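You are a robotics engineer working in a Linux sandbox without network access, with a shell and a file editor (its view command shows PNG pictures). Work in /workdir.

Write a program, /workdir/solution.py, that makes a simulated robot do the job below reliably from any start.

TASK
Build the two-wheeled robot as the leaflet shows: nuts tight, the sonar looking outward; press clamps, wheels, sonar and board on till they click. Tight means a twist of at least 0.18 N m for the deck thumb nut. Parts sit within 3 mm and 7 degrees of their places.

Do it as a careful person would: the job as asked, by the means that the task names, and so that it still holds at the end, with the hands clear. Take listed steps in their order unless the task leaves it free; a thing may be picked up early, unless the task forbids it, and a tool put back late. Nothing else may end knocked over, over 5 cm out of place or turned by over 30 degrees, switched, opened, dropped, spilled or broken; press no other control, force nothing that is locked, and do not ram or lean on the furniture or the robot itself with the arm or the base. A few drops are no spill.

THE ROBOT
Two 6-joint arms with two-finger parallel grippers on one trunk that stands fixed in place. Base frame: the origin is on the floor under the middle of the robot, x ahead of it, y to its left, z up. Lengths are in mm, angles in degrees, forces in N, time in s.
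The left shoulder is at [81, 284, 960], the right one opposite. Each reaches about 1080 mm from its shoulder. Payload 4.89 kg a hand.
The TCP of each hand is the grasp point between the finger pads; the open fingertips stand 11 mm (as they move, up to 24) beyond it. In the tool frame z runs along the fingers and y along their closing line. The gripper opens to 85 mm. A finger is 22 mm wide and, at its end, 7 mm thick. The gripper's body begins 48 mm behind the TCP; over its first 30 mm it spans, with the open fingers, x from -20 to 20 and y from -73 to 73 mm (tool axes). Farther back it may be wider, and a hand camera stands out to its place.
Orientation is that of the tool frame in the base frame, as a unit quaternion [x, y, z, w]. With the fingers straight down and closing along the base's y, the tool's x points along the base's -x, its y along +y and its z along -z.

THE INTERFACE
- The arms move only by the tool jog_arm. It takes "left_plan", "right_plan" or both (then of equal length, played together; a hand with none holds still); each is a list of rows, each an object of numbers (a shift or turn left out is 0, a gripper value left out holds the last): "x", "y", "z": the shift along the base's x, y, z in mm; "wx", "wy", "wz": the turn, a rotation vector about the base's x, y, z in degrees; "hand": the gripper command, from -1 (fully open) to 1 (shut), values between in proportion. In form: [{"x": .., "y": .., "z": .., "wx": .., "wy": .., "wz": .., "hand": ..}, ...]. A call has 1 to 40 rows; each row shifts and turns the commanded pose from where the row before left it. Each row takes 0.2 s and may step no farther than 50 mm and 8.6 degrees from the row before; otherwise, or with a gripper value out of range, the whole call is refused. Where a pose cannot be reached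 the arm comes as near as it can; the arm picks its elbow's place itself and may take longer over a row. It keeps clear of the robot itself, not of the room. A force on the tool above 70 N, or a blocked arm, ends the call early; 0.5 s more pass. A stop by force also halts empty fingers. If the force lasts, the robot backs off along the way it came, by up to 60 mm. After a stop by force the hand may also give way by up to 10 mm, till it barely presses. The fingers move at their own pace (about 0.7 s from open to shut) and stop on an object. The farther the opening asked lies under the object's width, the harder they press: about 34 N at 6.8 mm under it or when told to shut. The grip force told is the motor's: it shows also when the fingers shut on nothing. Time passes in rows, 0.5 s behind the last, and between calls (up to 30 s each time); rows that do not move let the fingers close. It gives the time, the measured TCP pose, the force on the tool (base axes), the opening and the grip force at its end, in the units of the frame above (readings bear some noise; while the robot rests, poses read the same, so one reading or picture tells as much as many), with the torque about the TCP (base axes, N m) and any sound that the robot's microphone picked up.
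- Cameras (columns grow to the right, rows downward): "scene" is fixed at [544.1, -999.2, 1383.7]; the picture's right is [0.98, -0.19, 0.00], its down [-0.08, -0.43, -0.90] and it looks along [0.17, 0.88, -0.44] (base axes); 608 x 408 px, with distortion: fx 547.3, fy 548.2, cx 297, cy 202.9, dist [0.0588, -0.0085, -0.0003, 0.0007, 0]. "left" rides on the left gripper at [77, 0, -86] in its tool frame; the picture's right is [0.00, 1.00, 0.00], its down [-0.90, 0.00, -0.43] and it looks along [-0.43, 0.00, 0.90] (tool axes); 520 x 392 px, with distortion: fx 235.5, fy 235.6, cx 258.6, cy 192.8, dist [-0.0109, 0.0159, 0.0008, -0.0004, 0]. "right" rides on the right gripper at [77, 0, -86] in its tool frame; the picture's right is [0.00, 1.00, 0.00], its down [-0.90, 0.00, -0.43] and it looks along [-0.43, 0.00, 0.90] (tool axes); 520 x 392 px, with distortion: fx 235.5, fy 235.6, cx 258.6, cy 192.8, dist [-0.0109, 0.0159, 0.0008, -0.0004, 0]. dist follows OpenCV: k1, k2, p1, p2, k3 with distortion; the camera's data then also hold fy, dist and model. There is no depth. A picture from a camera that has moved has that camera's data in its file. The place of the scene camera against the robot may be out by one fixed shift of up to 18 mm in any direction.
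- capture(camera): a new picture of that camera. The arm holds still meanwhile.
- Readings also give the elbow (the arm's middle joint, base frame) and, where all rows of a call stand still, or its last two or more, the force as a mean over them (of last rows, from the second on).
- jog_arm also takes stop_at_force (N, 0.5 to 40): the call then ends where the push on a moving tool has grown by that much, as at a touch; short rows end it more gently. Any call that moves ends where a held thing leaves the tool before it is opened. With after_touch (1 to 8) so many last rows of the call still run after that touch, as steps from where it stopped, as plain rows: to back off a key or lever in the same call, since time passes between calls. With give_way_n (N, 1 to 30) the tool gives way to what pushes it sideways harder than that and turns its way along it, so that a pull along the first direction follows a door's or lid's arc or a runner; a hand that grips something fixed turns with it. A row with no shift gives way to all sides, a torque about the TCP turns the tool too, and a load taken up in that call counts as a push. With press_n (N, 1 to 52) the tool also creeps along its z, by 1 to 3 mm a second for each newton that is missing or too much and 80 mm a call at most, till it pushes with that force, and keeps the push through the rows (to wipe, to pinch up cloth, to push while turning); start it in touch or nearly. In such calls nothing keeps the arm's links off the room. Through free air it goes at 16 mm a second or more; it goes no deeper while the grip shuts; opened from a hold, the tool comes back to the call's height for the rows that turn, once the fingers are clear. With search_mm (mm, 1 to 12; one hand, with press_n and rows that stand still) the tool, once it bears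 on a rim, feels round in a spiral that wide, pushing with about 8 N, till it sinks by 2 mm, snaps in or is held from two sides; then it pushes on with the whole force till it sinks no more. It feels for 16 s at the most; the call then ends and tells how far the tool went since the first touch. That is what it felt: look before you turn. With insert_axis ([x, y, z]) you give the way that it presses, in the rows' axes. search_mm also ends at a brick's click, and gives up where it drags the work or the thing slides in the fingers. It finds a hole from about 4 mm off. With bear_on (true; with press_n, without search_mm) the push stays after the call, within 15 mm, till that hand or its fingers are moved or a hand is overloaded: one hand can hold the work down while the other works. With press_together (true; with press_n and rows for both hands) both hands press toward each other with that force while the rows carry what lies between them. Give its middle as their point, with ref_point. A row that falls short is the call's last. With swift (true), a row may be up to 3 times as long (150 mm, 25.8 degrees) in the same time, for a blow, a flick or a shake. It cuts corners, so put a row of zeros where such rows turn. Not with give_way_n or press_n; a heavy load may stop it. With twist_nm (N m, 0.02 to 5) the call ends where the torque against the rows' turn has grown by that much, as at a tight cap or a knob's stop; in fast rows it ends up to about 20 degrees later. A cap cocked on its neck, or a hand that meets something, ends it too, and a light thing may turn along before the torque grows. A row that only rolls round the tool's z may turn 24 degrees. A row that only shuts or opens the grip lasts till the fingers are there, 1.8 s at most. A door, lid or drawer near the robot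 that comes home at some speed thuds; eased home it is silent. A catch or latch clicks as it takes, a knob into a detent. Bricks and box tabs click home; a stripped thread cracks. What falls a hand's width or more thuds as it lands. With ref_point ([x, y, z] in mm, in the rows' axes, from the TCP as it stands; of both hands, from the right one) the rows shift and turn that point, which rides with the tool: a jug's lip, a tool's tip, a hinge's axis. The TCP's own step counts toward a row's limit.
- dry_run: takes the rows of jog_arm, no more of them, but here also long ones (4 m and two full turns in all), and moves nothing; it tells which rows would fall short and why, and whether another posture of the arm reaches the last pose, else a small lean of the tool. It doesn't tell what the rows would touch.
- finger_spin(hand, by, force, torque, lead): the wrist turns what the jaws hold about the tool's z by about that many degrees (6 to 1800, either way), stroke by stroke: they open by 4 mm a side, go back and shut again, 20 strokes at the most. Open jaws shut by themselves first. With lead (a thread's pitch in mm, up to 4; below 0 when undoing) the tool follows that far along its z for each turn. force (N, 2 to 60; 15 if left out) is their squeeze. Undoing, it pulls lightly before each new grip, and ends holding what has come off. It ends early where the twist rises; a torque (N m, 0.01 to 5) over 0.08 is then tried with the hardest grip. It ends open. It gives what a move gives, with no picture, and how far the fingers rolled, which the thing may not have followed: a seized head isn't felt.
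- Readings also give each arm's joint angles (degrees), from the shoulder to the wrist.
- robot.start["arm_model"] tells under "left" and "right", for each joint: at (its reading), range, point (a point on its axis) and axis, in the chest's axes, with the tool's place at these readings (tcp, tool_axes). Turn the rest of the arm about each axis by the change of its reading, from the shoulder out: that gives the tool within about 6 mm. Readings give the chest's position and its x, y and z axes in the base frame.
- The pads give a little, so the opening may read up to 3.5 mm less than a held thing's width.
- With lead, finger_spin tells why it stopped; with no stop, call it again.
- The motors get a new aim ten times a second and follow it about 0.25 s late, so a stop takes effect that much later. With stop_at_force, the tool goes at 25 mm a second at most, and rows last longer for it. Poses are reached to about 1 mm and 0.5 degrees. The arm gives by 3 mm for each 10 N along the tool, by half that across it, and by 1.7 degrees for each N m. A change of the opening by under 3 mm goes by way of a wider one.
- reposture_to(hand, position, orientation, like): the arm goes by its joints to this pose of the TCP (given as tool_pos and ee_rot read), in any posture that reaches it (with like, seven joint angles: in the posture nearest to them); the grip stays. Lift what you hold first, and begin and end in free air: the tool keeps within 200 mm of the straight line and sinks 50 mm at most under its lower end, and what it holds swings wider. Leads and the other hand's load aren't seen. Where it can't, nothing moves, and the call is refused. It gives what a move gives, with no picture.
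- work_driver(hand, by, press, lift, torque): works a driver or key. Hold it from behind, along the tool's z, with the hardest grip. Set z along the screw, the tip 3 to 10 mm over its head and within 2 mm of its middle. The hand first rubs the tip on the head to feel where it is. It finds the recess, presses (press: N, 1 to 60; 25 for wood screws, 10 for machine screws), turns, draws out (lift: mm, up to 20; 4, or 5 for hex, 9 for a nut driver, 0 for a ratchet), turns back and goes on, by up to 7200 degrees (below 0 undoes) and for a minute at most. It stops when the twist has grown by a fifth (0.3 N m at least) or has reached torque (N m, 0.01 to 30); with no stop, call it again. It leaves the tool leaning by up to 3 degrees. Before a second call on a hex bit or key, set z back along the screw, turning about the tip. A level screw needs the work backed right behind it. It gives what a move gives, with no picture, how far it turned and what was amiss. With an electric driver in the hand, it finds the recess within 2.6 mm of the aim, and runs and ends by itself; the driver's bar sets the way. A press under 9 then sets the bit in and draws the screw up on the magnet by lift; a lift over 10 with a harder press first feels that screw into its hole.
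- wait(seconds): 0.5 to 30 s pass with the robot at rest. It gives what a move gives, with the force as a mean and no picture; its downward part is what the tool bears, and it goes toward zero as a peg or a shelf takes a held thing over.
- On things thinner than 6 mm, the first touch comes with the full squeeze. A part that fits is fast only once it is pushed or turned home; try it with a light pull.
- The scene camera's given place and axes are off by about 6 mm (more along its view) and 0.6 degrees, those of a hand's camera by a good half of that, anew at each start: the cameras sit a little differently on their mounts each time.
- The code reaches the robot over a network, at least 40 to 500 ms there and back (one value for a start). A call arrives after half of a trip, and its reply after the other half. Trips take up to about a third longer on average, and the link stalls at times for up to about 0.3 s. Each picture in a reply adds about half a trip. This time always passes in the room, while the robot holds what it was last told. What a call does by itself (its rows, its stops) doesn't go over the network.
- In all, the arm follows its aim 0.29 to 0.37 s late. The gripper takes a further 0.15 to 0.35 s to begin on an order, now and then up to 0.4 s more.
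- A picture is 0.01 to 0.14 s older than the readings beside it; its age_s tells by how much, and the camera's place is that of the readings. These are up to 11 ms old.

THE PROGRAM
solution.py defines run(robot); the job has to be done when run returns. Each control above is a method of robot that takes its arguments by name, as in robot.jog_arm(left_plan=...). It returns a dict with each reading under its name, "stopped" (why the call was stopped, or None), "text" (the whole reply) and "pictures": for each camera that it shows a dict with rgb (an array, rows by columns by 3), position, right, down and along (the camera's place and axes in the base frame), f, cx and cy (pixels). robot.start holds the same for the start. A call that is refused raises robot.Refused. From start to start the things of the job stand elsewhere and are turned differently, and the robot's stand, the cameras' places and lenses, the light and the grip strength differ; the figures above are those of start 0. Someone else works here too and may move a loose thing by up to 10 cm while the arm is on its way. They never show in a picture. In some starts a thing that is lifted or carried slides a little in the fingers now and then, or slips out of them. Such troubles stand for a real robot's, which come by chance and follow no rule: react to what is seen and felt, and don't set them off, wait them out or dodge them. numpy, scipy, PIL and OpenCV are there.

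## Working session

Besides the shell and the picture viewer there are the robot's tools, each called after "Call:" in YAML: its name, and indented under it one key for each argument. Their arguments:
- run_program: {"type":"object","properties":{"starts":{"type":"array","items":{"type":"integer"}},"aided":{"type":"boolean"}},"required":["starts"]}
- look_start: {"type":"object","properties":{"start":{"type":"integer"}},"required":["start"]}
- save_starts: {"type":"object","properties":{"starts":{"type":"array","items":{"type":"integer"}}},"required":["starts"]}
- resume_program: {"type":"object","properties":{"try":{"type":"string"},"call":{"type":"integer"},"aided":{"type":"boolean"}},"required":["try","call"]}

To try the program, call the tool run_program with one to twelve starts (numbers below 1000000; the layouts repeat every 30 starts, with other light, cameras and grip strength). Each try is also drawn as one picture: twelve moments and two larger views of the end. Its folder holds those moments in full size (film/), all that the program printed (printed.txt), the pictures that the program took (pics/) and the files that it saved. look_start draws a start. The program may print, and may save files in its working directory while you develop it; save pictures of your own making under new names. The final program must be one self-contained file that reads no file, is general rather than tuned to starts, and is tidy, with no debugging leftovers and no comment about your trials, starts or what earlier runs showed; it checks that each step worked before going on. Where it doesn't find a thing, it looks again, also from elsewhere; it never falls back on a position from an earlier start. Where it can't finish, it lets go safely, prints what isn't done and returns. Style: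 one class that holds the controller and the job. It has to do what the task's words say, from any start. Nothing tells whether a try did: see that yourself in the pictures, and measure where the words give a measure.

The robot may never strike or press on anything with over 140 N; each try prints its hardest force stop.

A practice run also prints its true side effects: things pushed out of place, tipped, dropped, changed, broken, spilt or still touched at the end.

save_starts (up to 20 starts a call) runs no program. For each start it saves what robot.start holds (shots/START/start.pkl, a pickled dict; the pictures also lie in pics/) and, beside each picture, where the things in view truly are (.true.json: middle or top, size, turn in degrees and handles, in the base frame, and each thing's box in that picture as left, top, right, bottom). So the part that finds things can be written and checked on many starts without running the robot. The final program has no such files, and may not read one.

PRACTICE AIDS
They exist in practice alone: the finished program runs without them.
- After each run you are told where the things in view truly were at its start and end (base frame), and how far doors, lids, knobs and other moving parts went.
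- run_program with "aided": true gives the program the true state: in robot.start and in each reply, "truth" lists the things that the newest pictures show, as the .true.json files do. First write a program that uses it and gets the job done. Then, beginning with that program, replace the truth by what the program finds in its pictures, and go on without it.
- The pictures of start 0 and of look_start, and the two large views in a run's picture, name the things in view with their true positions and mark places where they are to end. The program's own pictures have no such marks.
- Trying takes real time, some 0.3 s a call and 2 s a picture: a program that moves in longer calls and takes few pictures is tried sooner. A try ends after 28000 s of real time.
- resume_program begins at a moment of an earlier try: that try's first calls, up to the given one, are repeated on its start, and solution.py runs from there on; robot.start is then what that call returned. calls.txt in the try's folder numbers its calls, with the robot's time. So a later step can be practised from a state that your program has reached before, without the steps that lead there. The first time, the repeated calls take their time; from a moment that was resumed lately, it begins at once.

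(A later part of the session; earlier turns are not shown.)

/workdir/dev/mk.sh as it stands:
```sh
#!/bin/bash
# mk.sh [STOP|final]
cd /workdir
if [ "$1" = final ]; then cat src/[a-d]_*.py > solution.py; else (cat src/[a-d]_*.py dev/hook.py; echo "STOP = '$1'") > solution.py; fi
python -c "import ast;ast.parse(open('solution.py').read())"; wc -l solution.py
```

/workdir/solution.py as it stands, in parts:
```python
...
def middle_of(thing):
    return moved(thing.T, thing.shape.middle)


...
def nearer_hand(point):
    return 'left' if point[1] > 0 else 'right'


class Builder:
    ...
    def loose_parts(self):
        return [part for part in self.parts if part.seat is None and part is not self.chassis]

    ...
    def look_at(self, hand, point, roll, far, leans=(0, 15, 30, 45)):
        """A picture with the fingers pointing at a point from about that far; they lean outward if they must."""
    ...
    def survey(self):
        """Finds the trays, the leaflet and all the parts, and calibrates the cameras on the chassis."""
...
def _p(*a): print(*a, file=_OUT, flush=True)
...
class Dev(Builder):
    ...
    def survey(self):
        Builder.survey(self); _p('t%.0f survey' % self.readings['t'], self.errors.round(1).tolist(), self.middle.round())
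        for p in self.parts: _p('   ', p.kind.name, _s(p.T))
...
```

View /workdir/pics/m.png

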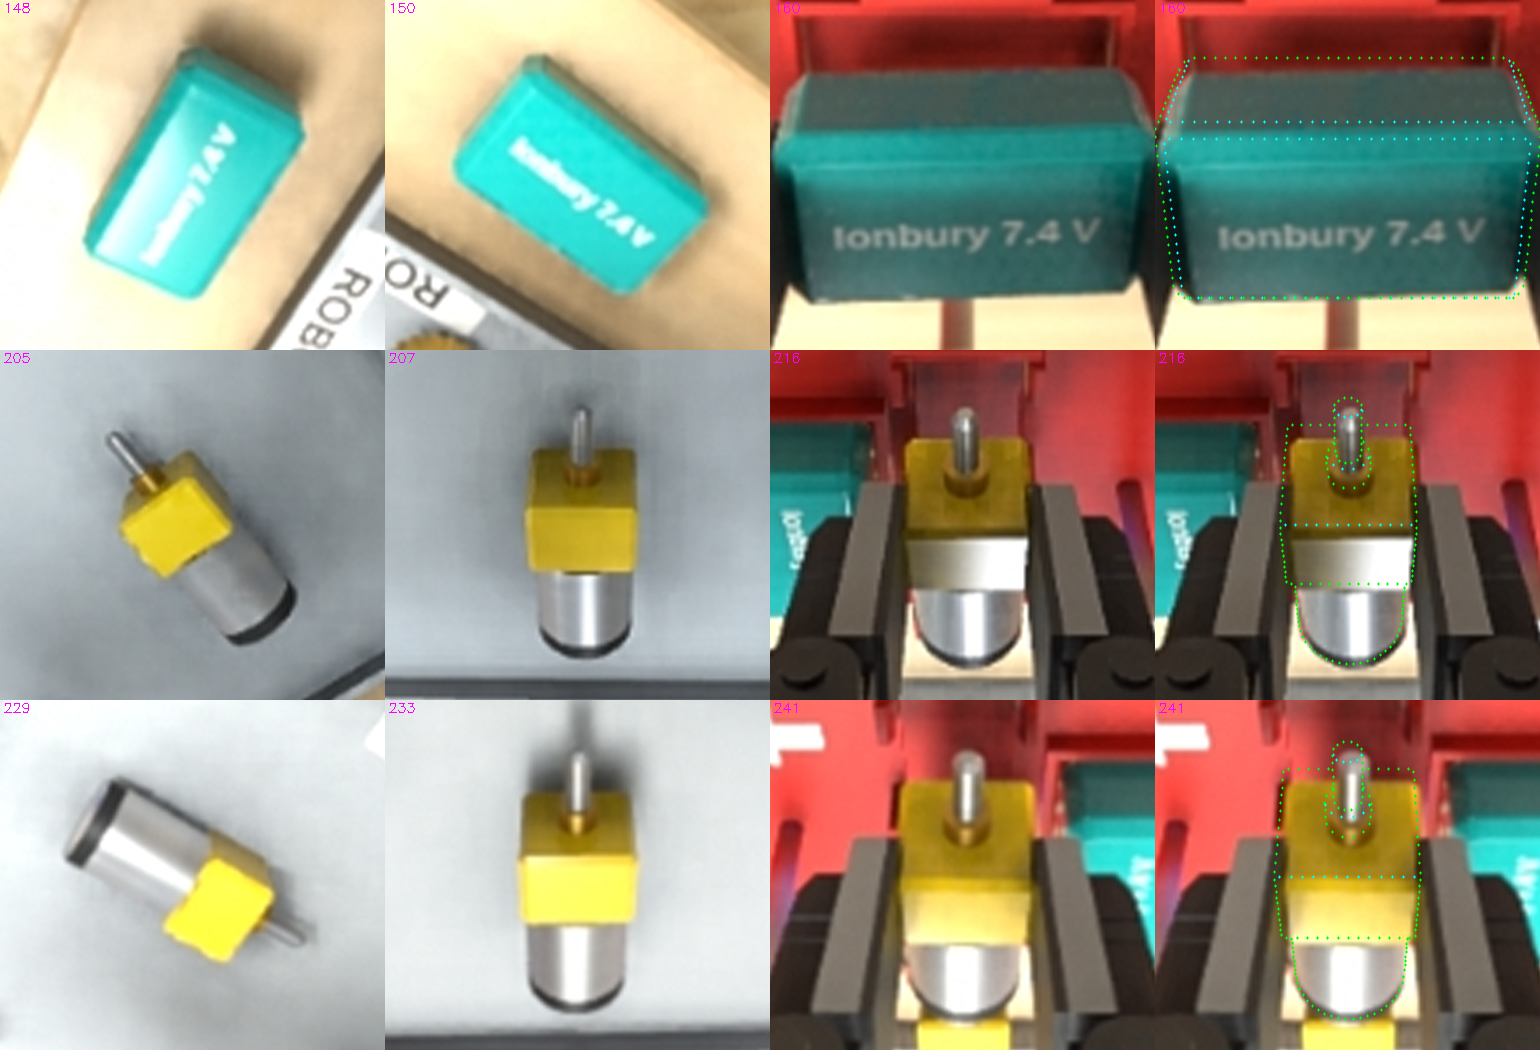

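```bash
cd /workdir; dev/mk.sh; cat >> solution.py <<'E'
def _build(self):
    self.survey(); seen = set()
    for p in sorted(self.loose_parts(), key=lambda p: -p.T[1, 3]):
        if p.kind.name in seen and p.kind.name not in ('motor', 'nut'): continue
        seen.add(p.kind.name); h = nearer_hand(middle_of(p)); _p('PART', p.kind.name, self.n, middle_of(p).round().tolist())
        for roll, far, leans in ((-120, 50, (0, 15, 30)), (-40, 60, (0, 15, 30)), (0, 45, (35,)), (50, 60, (0, 15, 30)), (130, 50, (20,))):
            try: self.look_at(h, middle_of(p), roll, far, leans)
            except Setback as e: _p(e)
Dev.build = _build
E
```

```text
1339 solution.py
```

Call:
run_program:
  starts: [1024,1027,1028,1029]
  aided: true

```text
start 1024: the program ran to its end; ended at 457 s after 198 calls; force stops 0; side effects: none; picture: runs/021_start1024/film.png
truly, at the start (base frame, mm): robot chassis middle [683.0, -76.0, 770.0], turned -90.0 degrees; drive motor middle [575.0, 99.0, 754.0], turned -91.0 degrees; deck pillar middle [682.0, 269.0, 756.0], turned -57.0 degrees; drive motor middle [575.0, -258.0, 754.0], turned -87.0 degrees; deck pillar middle [500.0, -229.0, 756.0], turned 109.0 degrees; battery pack middle [580.0, 16.0, 750.0], turned -179.0 degrees; top deck middle [692.0, 54.0, 758.0], turned 76.0 degrees; motor clamp middle [484.0, 221.0, 754.0], turned 77.0 degrees; motor clamp middle [639.0, -166.0, 754.0], turned 131.0 degrees; drive wheel middle [575.0, 215.0, 770.0], turned 70.0 degrees; drive wheel middle [575.0, -375.0, 770.0], turned 69.0 degrees; deck thumb nut middle [646.0, 344.0, 747.0], turned -166.0 degrees; deck thumb nut middle [519.0, -15.0, 747.0], turned 131.0 degrees; control board middle [656.0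, -465.0, 749.0], turned -8.0 degrees; sonar head middle [642.0, -369.0, 751.0], turned 112.0 degrees; second robot tray middle [640.0, -305.0, 747.0], turned -90.0 degrees
truly, at the end (base frame, mm): robot chassis middle [683.0, -76.0, 770.0], turned -90.0 degrees; drive motor middle [625.0, 172.0, 754.0], turned 32.0 degrees; deck pillar middle [682.0, 269.0, 756.0], turned -57.0 degrees; deck pillar middle [500.0, -229.0, 756.0], turned 109.0 degrees; battery pack middle [580.0, 16.0, 750.0], turned -179.0 degrees; top deck middle [692.0, 54.0, 758.0], turned 76.0 degrees; motor clamp middle [484.0, 221.0, 754.0], turned 77.0 degrees; motor clamp middle [639.0, -166.0, 754.0], turned 131.0 degrees; drive wheel middle [575.0, 215.0, 770.0], turned 70.0 degrees; drive wheel middle [575.0, -375.0, 770.0], turned 69.0 degrees; deck thumb nut middle [646.0, 344.0, 747.0], turned -166.0 degrees; deck thumb nut middle [519.0, -15.0, 747.0], turned 131.0 degrees; control board middle [656.0, -465.0, 749.0], turned -8.0 degrees; sonar head middle [642.0, -369.0, 751.0], turned 112.0 degrees; second robot tray middle [640.0, -305.0, 747.0], turned -90.0 degrees; first robot tray middle [640.0, 145.0, 747.0], turned -90.0 degrees

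start 1027: the program ran to its end; ended at 514 s after 229 calls; force stops 0; side effects: none; picture: runs/021_start1027/film.png
truly, at the start (base frame, mm): robot chassis middle [748.0, 45.0, 770.0], turned -95.0 degrees; drive motor middle [619.0, 215.0, 754.0], turned -92.0 degrees; deck pillar middle [682.0, -46.0, 756.0], turned 37.0 degrees; drive motor middle [615.0, -158.0, 754.0], turned -86.0 degrees; deck pillar middle [619.0, 23.0, 756.0], turned 122.0 degrees; battery pack middle [707.0, 217.0, 754.0], turned 57.0 degrees; top deck middle [819.0, 320.0, 756.0], turned 8.0 degrees; motor clamp middle [574.0, 173.0, 758.0], turned 3.0 degrees; motor clamp middle [726.0, -354.0, 754.0], turned 139.0 degrees; drive wheel middle [624.0, 332.0, 770.0], turned 67.0 degrees; drive wheel middle [618.0, -275.0, 770.0], turned 70.0 degrees; deck thumb nut middle [564.0, 104.0, 747.0], turned -141.0 degrees; deck thumb nut middle [549.0, 32.0, 747.0], turned -118.0 degrees; control board middle [755.0, -273.0, 753.0], turned -17.0 degrees; sonar head middle [595.0, -378.0, 747.0], turned -162.0 degrees; first robot tray middle [686.0, 259.0, 747.0], turned -93.0 degrees
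truly, at the end (base frame, mm): robot chassis middle [748.0, 45.0, 770.0], turned -95.0 degrees; drive motor middle [619.0, 215.0, 754.0], turned -92.0 degrees; deck pillar middle [682.0, -46.0, 756.0], turned 37.0 degrees; drive motor middle [615.0, -158.0, 754.0], turned -86.0 degrees; deck pillar middle [619.0, 23.0, 756.0], turned 122.0 degrees; top deck middle [819.0, 320.0, 756.0], turned 8.0 degrees; motor clamp middle [574.0, 173.0, 758.0], turned 3.0 degrees; motor clamp middle [726.0, -354.0, 754.0], turned 139.0 degrees; drive wheel middle [618.0, -275.0, 770.0], turned 70.0 degrees; deck thumb nut middle [564.0, 104.0, 747.0], turned -141.0 degrees; deck thumb nut middle [549.0, 32.0, 747.0], turned -118.0 degrees; control board middle [755.0, -273.0, 753.0], turned -17.0 degrees; sonar head middle [595.0, -378.0, 747.0], turned -162.0 degrees; second robot tray middle [681.0, -203.0, 747.0], turned -89.0 degrees; first robot tray middle [686.0, 259.0, 747.0], turned -93.0 degrees

start 1028: the program ran to its end; ended at 581 s after 273 calls; force stops 0; side effects: none; picture: runs/021_start1028/film.png
truly, at the start (base frame, mm): robot chassis middle [547.0, 43.0, 770.0], turned 69.0 degrees; drive motor middle [594.0, 277.0, 754.0], turned -88.0 degrees; deck pillar middle [495.0, 156.0, 756.0], turned -115.0 degrees; drive motor middle [593.0, -111.0, 754.0], turned -87.0 degrees; deck pillar middle [545.0, -68.0, 760.0], turned 123.0 degrees; battery pack middle [707.0, 101.0, 750.0], turned -34.0 degrees; top deck middle [743.0, 386.0, 758.0], turned 107.0 degrees; motor clamp middle [741.0, 248.0, 758.0], turned -85.0 degrees; motor clamp middle [592.0, -317.0, 754.0], turned 47.0 degrees; drive wheel middle [590.0, 393.0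, 770.0], turned 72.0 degrees; drive wheel middle [593.0, -227.0, 770.0], turned 68.0 degrees; deck thumb nut middle [493.0, 387.0, 747.0], turned 53.0 degrees; deck thumb nut middle [488.0, -134.0, 747.0], turned 46.0 degrees; control board middle [687.0, -74.0, 753.0], turned 104.0 degrees; sonar head middle [766.0, 7.0, 747.0], turned -101.0 degrees; first robot tray middle [657.0, 325.0, 747.0], turned -88.0 degrees
truly, at the end (base frame, mm): robot chassis middle [547.0, 43.0, 770.0], turned 69.0 degrees; deck pillar middle [495.0, 156.0, 756.0], turned -115.0 degrees; drive motor middle [593.0, -111.0, 754.0], turned -87.0 degrees; deck pillar middle [545.0, -68.0, 760.0], turned 123.0 degrees; battery pack middle [707.0, 101.0, 750.0], turned -34.0 degrees; top deck middle [743.0, 386.0, 758.0], turned 107.0 degrees; motor clamp middle [741.0, 248.0, 758.0], turned -85.0 degrees; motor clamp middle [592.0, -317.0, 754.0], turned 47.0 degrees; drive wheel middle [593.0, -227.0, 770.0], turned 68.0 degrees; deck thumb nut middle [493.0, 387.0, 747.0], turned 53.0 degrees; deck thumb nut middle [488.0, -134.0, 747.0], turned 46.0 degrees; control board middle [687.0, -74.0, 753.0], turned 104.0 degrees; sonar head middle [766.0, 7.0, 747.0], turned -101.0 degrees; second robot tray middle [658.0, -157.0, 747.0], turned -90.0 degrees; first robot tray middle [657.0, 325.0, 747.0], turned -88.0 degrees

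start 1029: the program ran to its end; ended at 421 s after 186 calls; force stops 0; side effects: none; picture: runs/021_start1029/film.png
truly, at the start (base frame, mm): robot chassis middle [812.0, -72.0, 770.0], turned 158.0 degrees; drive motor middle [675.0, 98.0, 754.0], turned -93.0 degrees; deck pillar middle [652.0, -140.0, 756.0], turned -2.0 degrees; drive motor middle [675.0, -258.0, 754.0], turned -89.0 degrees; deck pillar middle [579.0, -64.0, 756.0], turned 100.0 degrees; battery pack middle [932.0, 155.0, 750.0], turned -171.0 degrees; top deck middle [754.0, 281.0, 754.0], turned -176.0 degrees; motor clamp middle [718.0, 179.0, 758.0], turned -174.0 degrees; motor clamp middle [679.0, -189.0, 756.0], turned 3.0 degrees; drive wheel middle [675.0, 215.0, 770.0], turned 71.0 degrees; drive wheel middle [675.0, -375.0, 770.0], turned 69.0 degrees; deck thumb nut middle [654.0, 305.0, 747.0], turned -57.0 degrees; deck thumb nut middle [776.0, -345.0, 751.0], turned 61.0 degrees; control board middle [817.0, -504.0, 749.0], turned 58.0 degrees; sonar head middle [848.0, -294.0, 751.0], turned -65.0 degrees; first robot tray middle [740.0, 145.0, 747.0], turned -90.0 degrees
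truly, at the end (base frame, mm): robot chassis middle [812.0, -72.0, 770.0], turned 158.0 degrees; drive motor middle [675.0, 98.0, 754.0], turned -93.0 degrees; deck pillar middle [652.0, -140.0, 756.0], turned -2.0 degrees; drive motor middle [675.0, -258.0, 754.0], turned -89.0 degrees; deck pillar middle [579.0, -64.0, 756.0], turned 100.0 degrees; battery pack middle [932.0, 155.0, 750.0], turned -171.0 degrees; top deck middle [754.0, 281.0, 754.0], turned -176.0 degrees; motor clamp middle [718.0, 179.0, 758.0], turned -174.0 degrees; motor clamp middle [679.0, -189.0, 756.0], turned 3.0 degrees; drive wheel middle [675.0, 215.0, 770.0], turned 71.0 degrees; drive wheel middle [675.0, -375.0, 770.0], turned 69.0 degrees; deck thumb nut middle [654.0, 305.0, 747.0], turned -57.0 degrees; deck thumb nut middle [776.0, -345.0, 751.0], turned 61.0 degrees; control board middle [817.0, -504.0, 749.0], turned 58.0 degrees; sonar head middle [848.0, -294.0, 751.0], turned -65.0 degrees; second robot tray middle [740.0, -305.0, 747.0], turned -90.0 degrees
```

```bash
cd /workdir; ls; ls dev src runs | head -150; wc -l src/*.py; cat src/a_geo.py
```

```text
dev
pics
runs
shots
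solution.py
src
start0
dev:
base.py
cal009.pkl
det0.py
det1.py
det2.py
det3.py
det4.py
geo.py
hook.py
lay.py
lib.py
meas.pkl
measure.py
mk.sh
mont.py
ov.py
pr.sh
sharp.py
survey_script.py
t1.py
tab.py
tr.sh
vis0.py
x1.py
x2.py
x3.py
x4.py
x5.py
x6.py
x7.py
x8.py
xl.py

runs:
002_start1
004_start1
005_start4
007_start271
008_start271
009_start1020
009_start1021
009_start1022
009_start1023
009_start1024
009_start1025
009_start1026
009_start1027
009_start1028
009_start1029
010_start1026
011_start1026
012_start1026
013_start1026
014_start1026
015_start1026
016_start1026
017_start1021
018_start1021
019_start1020
019_start1021
019_start1022
019_start1023
020_start1021
020_start1022
021_start1024
021_start1027
021_start1028
021_start1029

src:
a_geo.py
b_vis.py
c_plan.py
d_job.py
  300 src/a_geo.py
  280 src/b_vis.py
  120 src/c_plan.py
  567 src/d_job.py
 1267 total
"""Builds the two-wheeled robot of the leaflet.

Every part is a small solid model. The models are fitted to the edges in the hand cameras'
pictures, and they serve to plan grips and paths that touch nothing else.
Lengths are in mm and angles in degrees. Poses are 4 x 4 matrices in the table's frame,
which has the base's x and y, and z = 0 on the table top.
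"""
import functools
import itertools
import re
from types import SimpleNamespace as Record

import cv2
import numpy as np
from scipy.spatial import ConvexHull
from scipy.spatial.transform import Rotation

EX, EY, EZ = np.eye(3)
TABLE_HEIGHT = 740.0
TRAY_FLOOR = 4.0
CELL = 2.0
HANDS = ('left', 'right')
SIDES = {'left': 1, 'right': -1}


# ---------------------------------------------------------------- poses

def unit(v):
    return v / np.maximum(np.linalg.norm(v, axis=-1, keepdims=True), 1e-9)


def pose(place=(0, 0, 0), axes=np.eye(3)):
    T = np.eye(4)
    T[:3, :3], T[:3, 3] = axes, place
    return T


def shift(x=0.0, y=0.0, z=0.0):
    return pose((x, y, z))


def turn(axis, angle=1.0):
    return pose(axes=cv2.Rodrigues(np.radians(angle) * np.asarray(axis, float))[0])


def twist(v):
    """A shift (first three numbers) and a rotation vector (last three) as a pose."""
    return pose(v[:3]) @ turn(v[3:])


def inverse(T):
    return pose(-T[:3, 3] @ T[:3, :3], T[:3, :3].T)


def moved(T, points):
    return points @ T[:3, :3].T + T[:3, 3]


def rotation_vector(R):
    return np.degrees(Rotation.from_matrix(R[:3, :3]).as_rotvec())


def distance(A, B):
    return np.linalg.norm(A[:3, 3] - B[:3, 3])


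def angle_between(a, b):
    return np.degrees(np.arccos(np.clip(a @ b, -1, 1)))


def heading(T):
    return np.degrees(np.arctan2(T[1, 0], T[0, 0]))


def swing(a, b):
    """The shortest rotation that takes the direction a to b."""
    return turn(unit(np.cross(a, b) + 1e-6 * np.cross(a, (1, 0.001, 0))), angle_between(a, b))


# ---------------------------------------------------------------- solid models

def rectangle(x, y, radius):
    arc = np.radians(np.linspace(0, 90, 6))
    corner = np.c_[x - radius + radius * np.cos(arc), y - radius + radius * np.sin(arc)]
    return np.vstack([corner, corner[::-1] * (-1, 1), -corner, corner[::-1] * (1, -1)])


def circle(radius, a=0.0, b=0.0):
    arc = np.linspace(0, 2 * np.pi, 12 if radius < 4 else 24, endpoint=False)
    return np.c_[a + radius * np.cos(arc), b + radius * np.sin(arc)]


def ring(outline, level, axis=2):
    return np.roll(np.c_[outline, np.full(len(outline), level)], (axis + 1) % 3, axis=1)


def prism(outline, low, high, axis=2):
    return np.vstack([ring(outline, low, axis), ring(outline, high, axis)])


def box(xs, ys, zs):
    return np.array(list(itertools.product(xs, ys, zs)), float)


def both(size, middle=0.0):
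    return middle - size, middle + size


def model(solids, lines=(), step=1.5):
    """A model from convex solids (corners, colour) and closed lines drawn on them (corners, normal)."""
    planes, edges, spots, colours = [], [], [], []

    def add_edge(a, b, left, right, drawn):
        count = max(1, round(np.linalg.norm(b - a) / step))
        sharp = drawn or left @ right < 0.8
        edges.extend(np.r_[a + (b - a) * (i + 0.5) / count, unit(b - a), left, right, sharp] for i in range(count))

    chance = np.random.default_rng(0)
    for corners, colour in solids:
        hull = ConvexHull(corners)
        normals = hull.equations[:, :3]
        planes.append(np.unique(hull.equations.round(4), axis=0))
        for i, (triangle, neighbours) in enumerate(zip(hull.simplices, hull.neighbors)):
            for k, j in enumerate(neighbours):
                if j > i and normals[i] @ normals[j] < 0.9999:
                    add_edge(*corners[np.delete(triangle, k)], normals[i], normals[j], False)
            a, b, c = corners[triangle]
            count = chance.poisson(np.linalg.norm(np.cross(b - a, c - a)) / (10 * step ** 2)) if colour else 0
            spots.extend(np.r_[mix @ corners[triangle], normals[i]] for mix in chance.dirichlet((1, 1, 1), count))
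            colours += [colour] * count
    for line, normal in lines:
        for a, b in zip(line, np.roll(line, -1, axis=0)):
            add_edge(a, b, normal, normal, True)
    edges, spots = np.array(edges), np.reshape(spots, (-1, 6))
    corners = np.vstack([corners for corners, _ in solids])
    middle = (corners.min(0) + corners.max(0)) / 2
    return Record(solids=solids, corners=corners, middle=middle, radius=np.linalg.norm(corners - middle, axis=1).max(),
                  probes=np.vstack([corners, edges[::2, :3]]),
                  planes=np.vstack(planes).astype(np.float32), first=np.cumsum([0] + [len(p) for p in planes[:-1]]),
                  points=edges[:, :3], tangents=edges[:, 3:6], left=edges[:, 6:9], right=edges[:, 9:12],
                  sharp=edges[:, 12] > 0, spots=spots[:, :3], normals=spots[:, 3:], colours=np.array(colours))


def body(shape, T):
    """A model at a pose."""
    return Record(shape=shape, T=T)


def middle_of(thing):
    return moved(thing.T, thing.shape.middle)


def outside_by(shape, points):
    """How far each point lies outside the model, at least; negative within it."""
    height = shape.planes[:, :3] @ points.T.astype(np.float32) + shape.planes[:, 3:]
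    return np.maximum.reduceat(height, shape.first).min(0)


def hides(shape, points, eye):
    """Which of the points the model hides from the eye."""
    height = shape.planes[:, :3] @ points.T.astype(np.float32) + shape.planes[:, 3:] + np.float32(0.05)
    rate = (shape.planes[:, :3] @ eye + shape.planes[:, 3]).astype(np.float32)[:, None] - height
    cut = -height / np.where(abs(rate) < 1e-6, np.float32(1e-6), rate)
    enter = np.maximum.reduceat(np.where(rate < -1e-6, cut, 0), shape.first)
    leave = np.minimum.reduceat(np.where(rate < -1e-6, 1, cut), shape.first)
    return (np.maximum(enter, 0) < np.minimum(leave, 1)).any(0)


def chassis_model():
    """x points to the front, where the sonar's socket is."""
    solids = [(prism(rectangle(79, 49, 16.3), 8, 12), 'red'), (box(both(6.35, 68.2), both(13.35), (12, 22)), 'black'),
              (box(both(11), both(46.5), (12, 16)), 'red'), (box(both(11), both(2.8), (16, 22)), 'red')]
    solids += [(prism(circle(2.8, x), 12, 60), None) for x in STUDS]
    for s in (-1, 1):
        solids += [(box(both(13.5), (46.5 * s, 49 * s), (12, 22)), 'red'), (box((11 * s, 13.5 * s), both(14.2), (12, 24)), 'red'),
                   (box(both(18.4, -35), (25.9 * s, 28.4 * s), (12, 16)), 'red'),
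                   (box((15.9 * s - 35, 18.4 * s - 35), both(28.4), (12, 16)), 'red')]
        solids += [(box((11 * q, 13.5 * q), (37.8 * s, 46.5 * s), (12, 24)), 'red') for q in (-1, 1)]
        solids += [(box(both(4, 63.5 * q), both(4, 35 * s), (0, 8)), None) for q in (-1, 1)]
    arrow = np.array([[0, 0], [-11, 8], [-11, 3], [-20, 3], [-20, -3], [-11, -3], [-11, -8]]) + (46.2, -28)
    mouth = rectangle(3.5, 10.5, 0.1)[::6] + (68.2, 0)
    return model(solids, [(ring(arrow, 12), EZ), (ring(mouth, 22), EZ)], 2.5)


def tray_model(side):
    """The left (1) or the right (-1) tray with its holders."""
    solids = [(box(both(125), both(110), (0, TRAY_FLOOR)), 'grey'), (prism(circle(2.8, 0, -70 * side), 4, 14), None),
              (box(both(18, -65), both(11, 70 * side), (4, 9)), None)]
    for s in (-1, 1):
        solids += [(box((122 * s, 125 * s), both(110), (4, 14)), 'grey'), (box(both(125), (107 * s, 110 * s), (4, 14)), 'grey')]
    if side > 0:
        solids += [(box((48, 98), both(3, y), (4, 13)), None) for y in (55, -15)]
    else:
        solids.append((box(both(6.5, 75), both(14, 55), (4, 14)), None))
    return model(solids, step=4)


def leaflet_model():
    """The origin is the middle of the sheet's lower edge; x points to the back."""
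    return model([(prism(np.array([[0, 0], [265, 153], [0, 200]]), -210, 210, 1), 'paper')], step=8)


def bevelled_block(x, y, z, bevel):
    return np.vstack([box(both(x - a), both(y - b), both(z - c)) for a, b, c in bevel * (1 - np.eye(3))])


STUDS = (36.0, -64.0)
MODELS = {
    'chassis': chassis_model(),
    'left tray': tray_model(1),
    'right tray': tray_model(-1),
    'leaflet': leaflet_model(),
    'next place': model([(box((0, 260), (315, 760), (0, 330)), None), (box((250, 520), (170, 760), (0, 70)), None)], step=20),
    'work zone': model([(box(both(95), both(62), (2, 70)), None), (box(both(55), both(98), (2, 70)), None)], step=10),
    'battery': model([(bevelled_block(15, 25, 10, 1.5), 'teal')]),
    'motor': model([(box(both(10), (-1.6, 14.2), both(10)), 'yellow'), (prism(circle(10), -28.5, -1.6, 1), None),
                    (prism(circle(3.3), 14.2, 18.6, 1), None), (prism(circle(2), 18.6, 28.5, 1), None)]),
    'clamp': model([(box(both(14.1), both(11), (11.3, 14.3)), 'black')]
                   + [(box((11.2 * s, 14.1 * s), both(11), (-14.3, 11.3)), 'black') for s in (-1, 1)]),
    'wheel': model([(prism(circle(25.8), -8, 8, 1), 'black'), (prism(circle(19), 7, 8.1, 1), 'yellow'),
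                    (prism(circle(19), -8.1, -7, 1), 'grey')]),
    'sonar': model([(box((-2.8, -0.3), both(23), both(11.5)), 'blue'), (box(both(2.8), both(10), (-23.5, -11.5)), 'black')]
                   + [(prism(circle(7.8, 12.7 * s), -0.3, 11.2, 0), None) for s in (-1, 1)]),
    'pillar': model([(prism(circle(8), -16, 16), 'white')], [(ring(circle(3.3), 16 * s), EZ * s) for s in (-1, 1)]),
    'deck': model([(prism(rectangle(64, 27, 12.4), 0, 5), 'blue')]
                  + [(box(both(20.3), both(3.25, 16 * s), (5, 12)), 'black') for s in (-1, 1)],
                  [(ring(circle(3.55, x), z), normal) for x in (-50, 50) for z, normal in ((5, EZ), (0, -EZ))], 2),
    'nut': model([(prism(circle(12.8), -7, 7), 'brass')], [(ring(circle(3.3), 7 * s), EZ * s) for s in (-1, 1)]),
    'board': model([(box(both(25), both(21), (8.3, 9.9)), 'green'), (box(both(12), both(9), (9.9, 18.8)), None)]
                   + [(box(both(17), both(1.2, 16 * s), (0, 8.3)), None) for s in (-1, 1)]),
}


def tip_length(width):
    """How far the fingertips stand beyond the TCP at an opening."""
    return np.sqrt(57.5 ** 2 - (width / 2 - 5.7) ** 2) - 33


@functools.lru_cache(maxsize=None)
def hand_model(width, whole):
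    """The gripper in the tool frame; if whole, with its body and camera."""
    inner, tip = width / 2, tip_length(width)
    solids = [box(both(20), both(38), (-80, -48))]
    for s in (-1, 1):
        links = np.array([[inner + 1, tip - 36], [inner + 15, tip - 34], [inner + 30, tip - 42], [min(inner, 8), -52],
                          [63 + width / 8, -62 - width / 4], [30, -98]]) * (s, 1)
        solids += [box(both(11), (inner * s, (inner + 6.5) * s), (tip - 37.5, tip)),
                   box(both(7.5), ((inner + 6.5) * s, (inner + 12.5) * s), (tip - 45, tip - 7)), prism(links, -19, 19, 0)]
    if whole:
        solids += [prism(circle(40), -150, -80), prism(circle(50), -300, -150), box((-56, 0), both(30), (-118, -79)),
                   box((0, 98), both(30), (-116, -81))]
    return model([(corners, None) for corners in solids], step=30)


# ---------------------------------------------------------------- the kinds of parts

def turns(axis, count):
    return [turn(axis, 360 * i / count) for i in range(count)]


def kind_of(name, colour, ups, likes, pinches, count=1, believable=0.45):
    """A kind of thing.

    ups: its axes that may point up when it lies still, the usual one first.
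    likes: the turns that leave it looking the same.
    pinches: (closing axis, width, point between the pads, how far the fingertips pass that point), the best first.
    """
    shape, grips = MODELS[name], []
    for rank, (axis, width, point, depth) in enumerate(pinches):
        for about, side in itertools.product(turns(axis, 36), (1, -1)):
            along = moved(about, -EZ if abs(axis[2]) < 0.5 else EX)
            place = np.array(point) + along * (depth - tip_length(width))
            grips.append(Record(T=pose(place, np.c_[np.cross(side * axis, along), side * axis, along]), width=width, cost=0.5 * rank))
    rests = [shift(z=-moved(swing(up, EZ), shape.corners)[:, 2].min()) @ swing(up, EZ) for up in ups]
    return Record(name=name, shape=shape, colour=colour, count=count, believable=believable, rests=rests, likes=np.array(likes), grips=grips,
                  tools=np.array(likes) @ np.array([grip.T for grip in grips])[:, None])


HALF = turns(EZ, 2)
ROUND = [a @ b for a in turns(EZ, 12) for b in turns(EX, 2)]
KINDS = {kind.name: kind for kind in [
    kind_of('chassis', 'red', [EZ], [np.eye(4)],
            [(moved(about, EX), 5.6, (x, 0, 48), 10) for x in STUDS for about in turns(EZ, 8)[:4]], believable=0.2),
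    kind_of('deck', 'blue', [EZ, -EZ], HALF, [(EY, 38.5, (0, 0, 9), 2.5), (EY, 54, (0, 0, 2.5), 3), (EY, 54, (0, 0, 2.5), 0),
                                              (EY, 38.5, (0, 0, 9), 0), (EY, 54, (0, 0, 2.5), -3)]),
    kind_of('battery', 'teal', [EZ, EX, EY], [a @ b for a in HALF for b in turns(EX, 2)],
            [(EY, 50, (0, 0, 0), 3), (EX, 30, (0, 0, 0), 3), (EY, 50, (0, 0, 0), -2), (EX, 30, (0, 0, 0), -2), (EZ, 20, (0, 0, 0), 3)]),
    kind_of('board', 'green', [EZ, -EZ, EY], HALF,
            [(EY, 18, (0, 0, 14.5), 3), (EX, 24, (0, 0, 14.5), 3)]
            + [(axis, width, (0, 0, 9.1), depth) for depth in (4, 0) for axis, width in ((EY, 42), (EX, 50))]),
    kind_of('sonar', 'blue', [-EX, EX, EY, -EY, -EZ], [np.eye(4)],
            [(EY, 46, (-1.5, 0, 0), 4.5), (EY, 46, (-1.5, 0, 0), 1), (EZ, 35, (-1, 0, -6), 5), (EX, 14, (4.2, 0, 0), 5)]),
    kind_of('wheel', 'black', [EZ, EY, -EY], turns(EY, 24),
            [(EX, 51.6, (0, 0, 0), 8), (EX, 51.6, (0, 6, 0), 4), (EX, 51.6, (0, -6, 0), 4)], 2),
    kind_of('motor', 'yellow', [EZ, EY], turns(EY, 4), [(EX, 20, (0, 3, 5), 5.5), (EX, 20, (0, 3, 5), 2)], 2),
    kind_of('clamp', 'black', [EZ, EY, EX, -EZ], HALF,
            [(EX, 28.2, (0, 0, 8), 3), (EX, 28.2, (0, 0, 8), -1), (EX, 28.2, (0, 0, 0), 0), (EY, 22, (0, 0, 8), 3)], 2),
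    kind_of('nut', 'brass', [EZ, EX], ROUND, [(EX, 25.6, (0, 0, 0), 3), (EX, 25.6, (0, 0, 0), 0), (EX, 25.6, (0, 0, 0), -3)], 2),
    kind_of('pillar', 'white', [EZ, EX], ROUND, [(EX, 16, (0, 0, 8), 6), (EX, 16, (0, 0, 8), 1), (EX, 16, (0, 0, 0), -2)], 2),
]}
```

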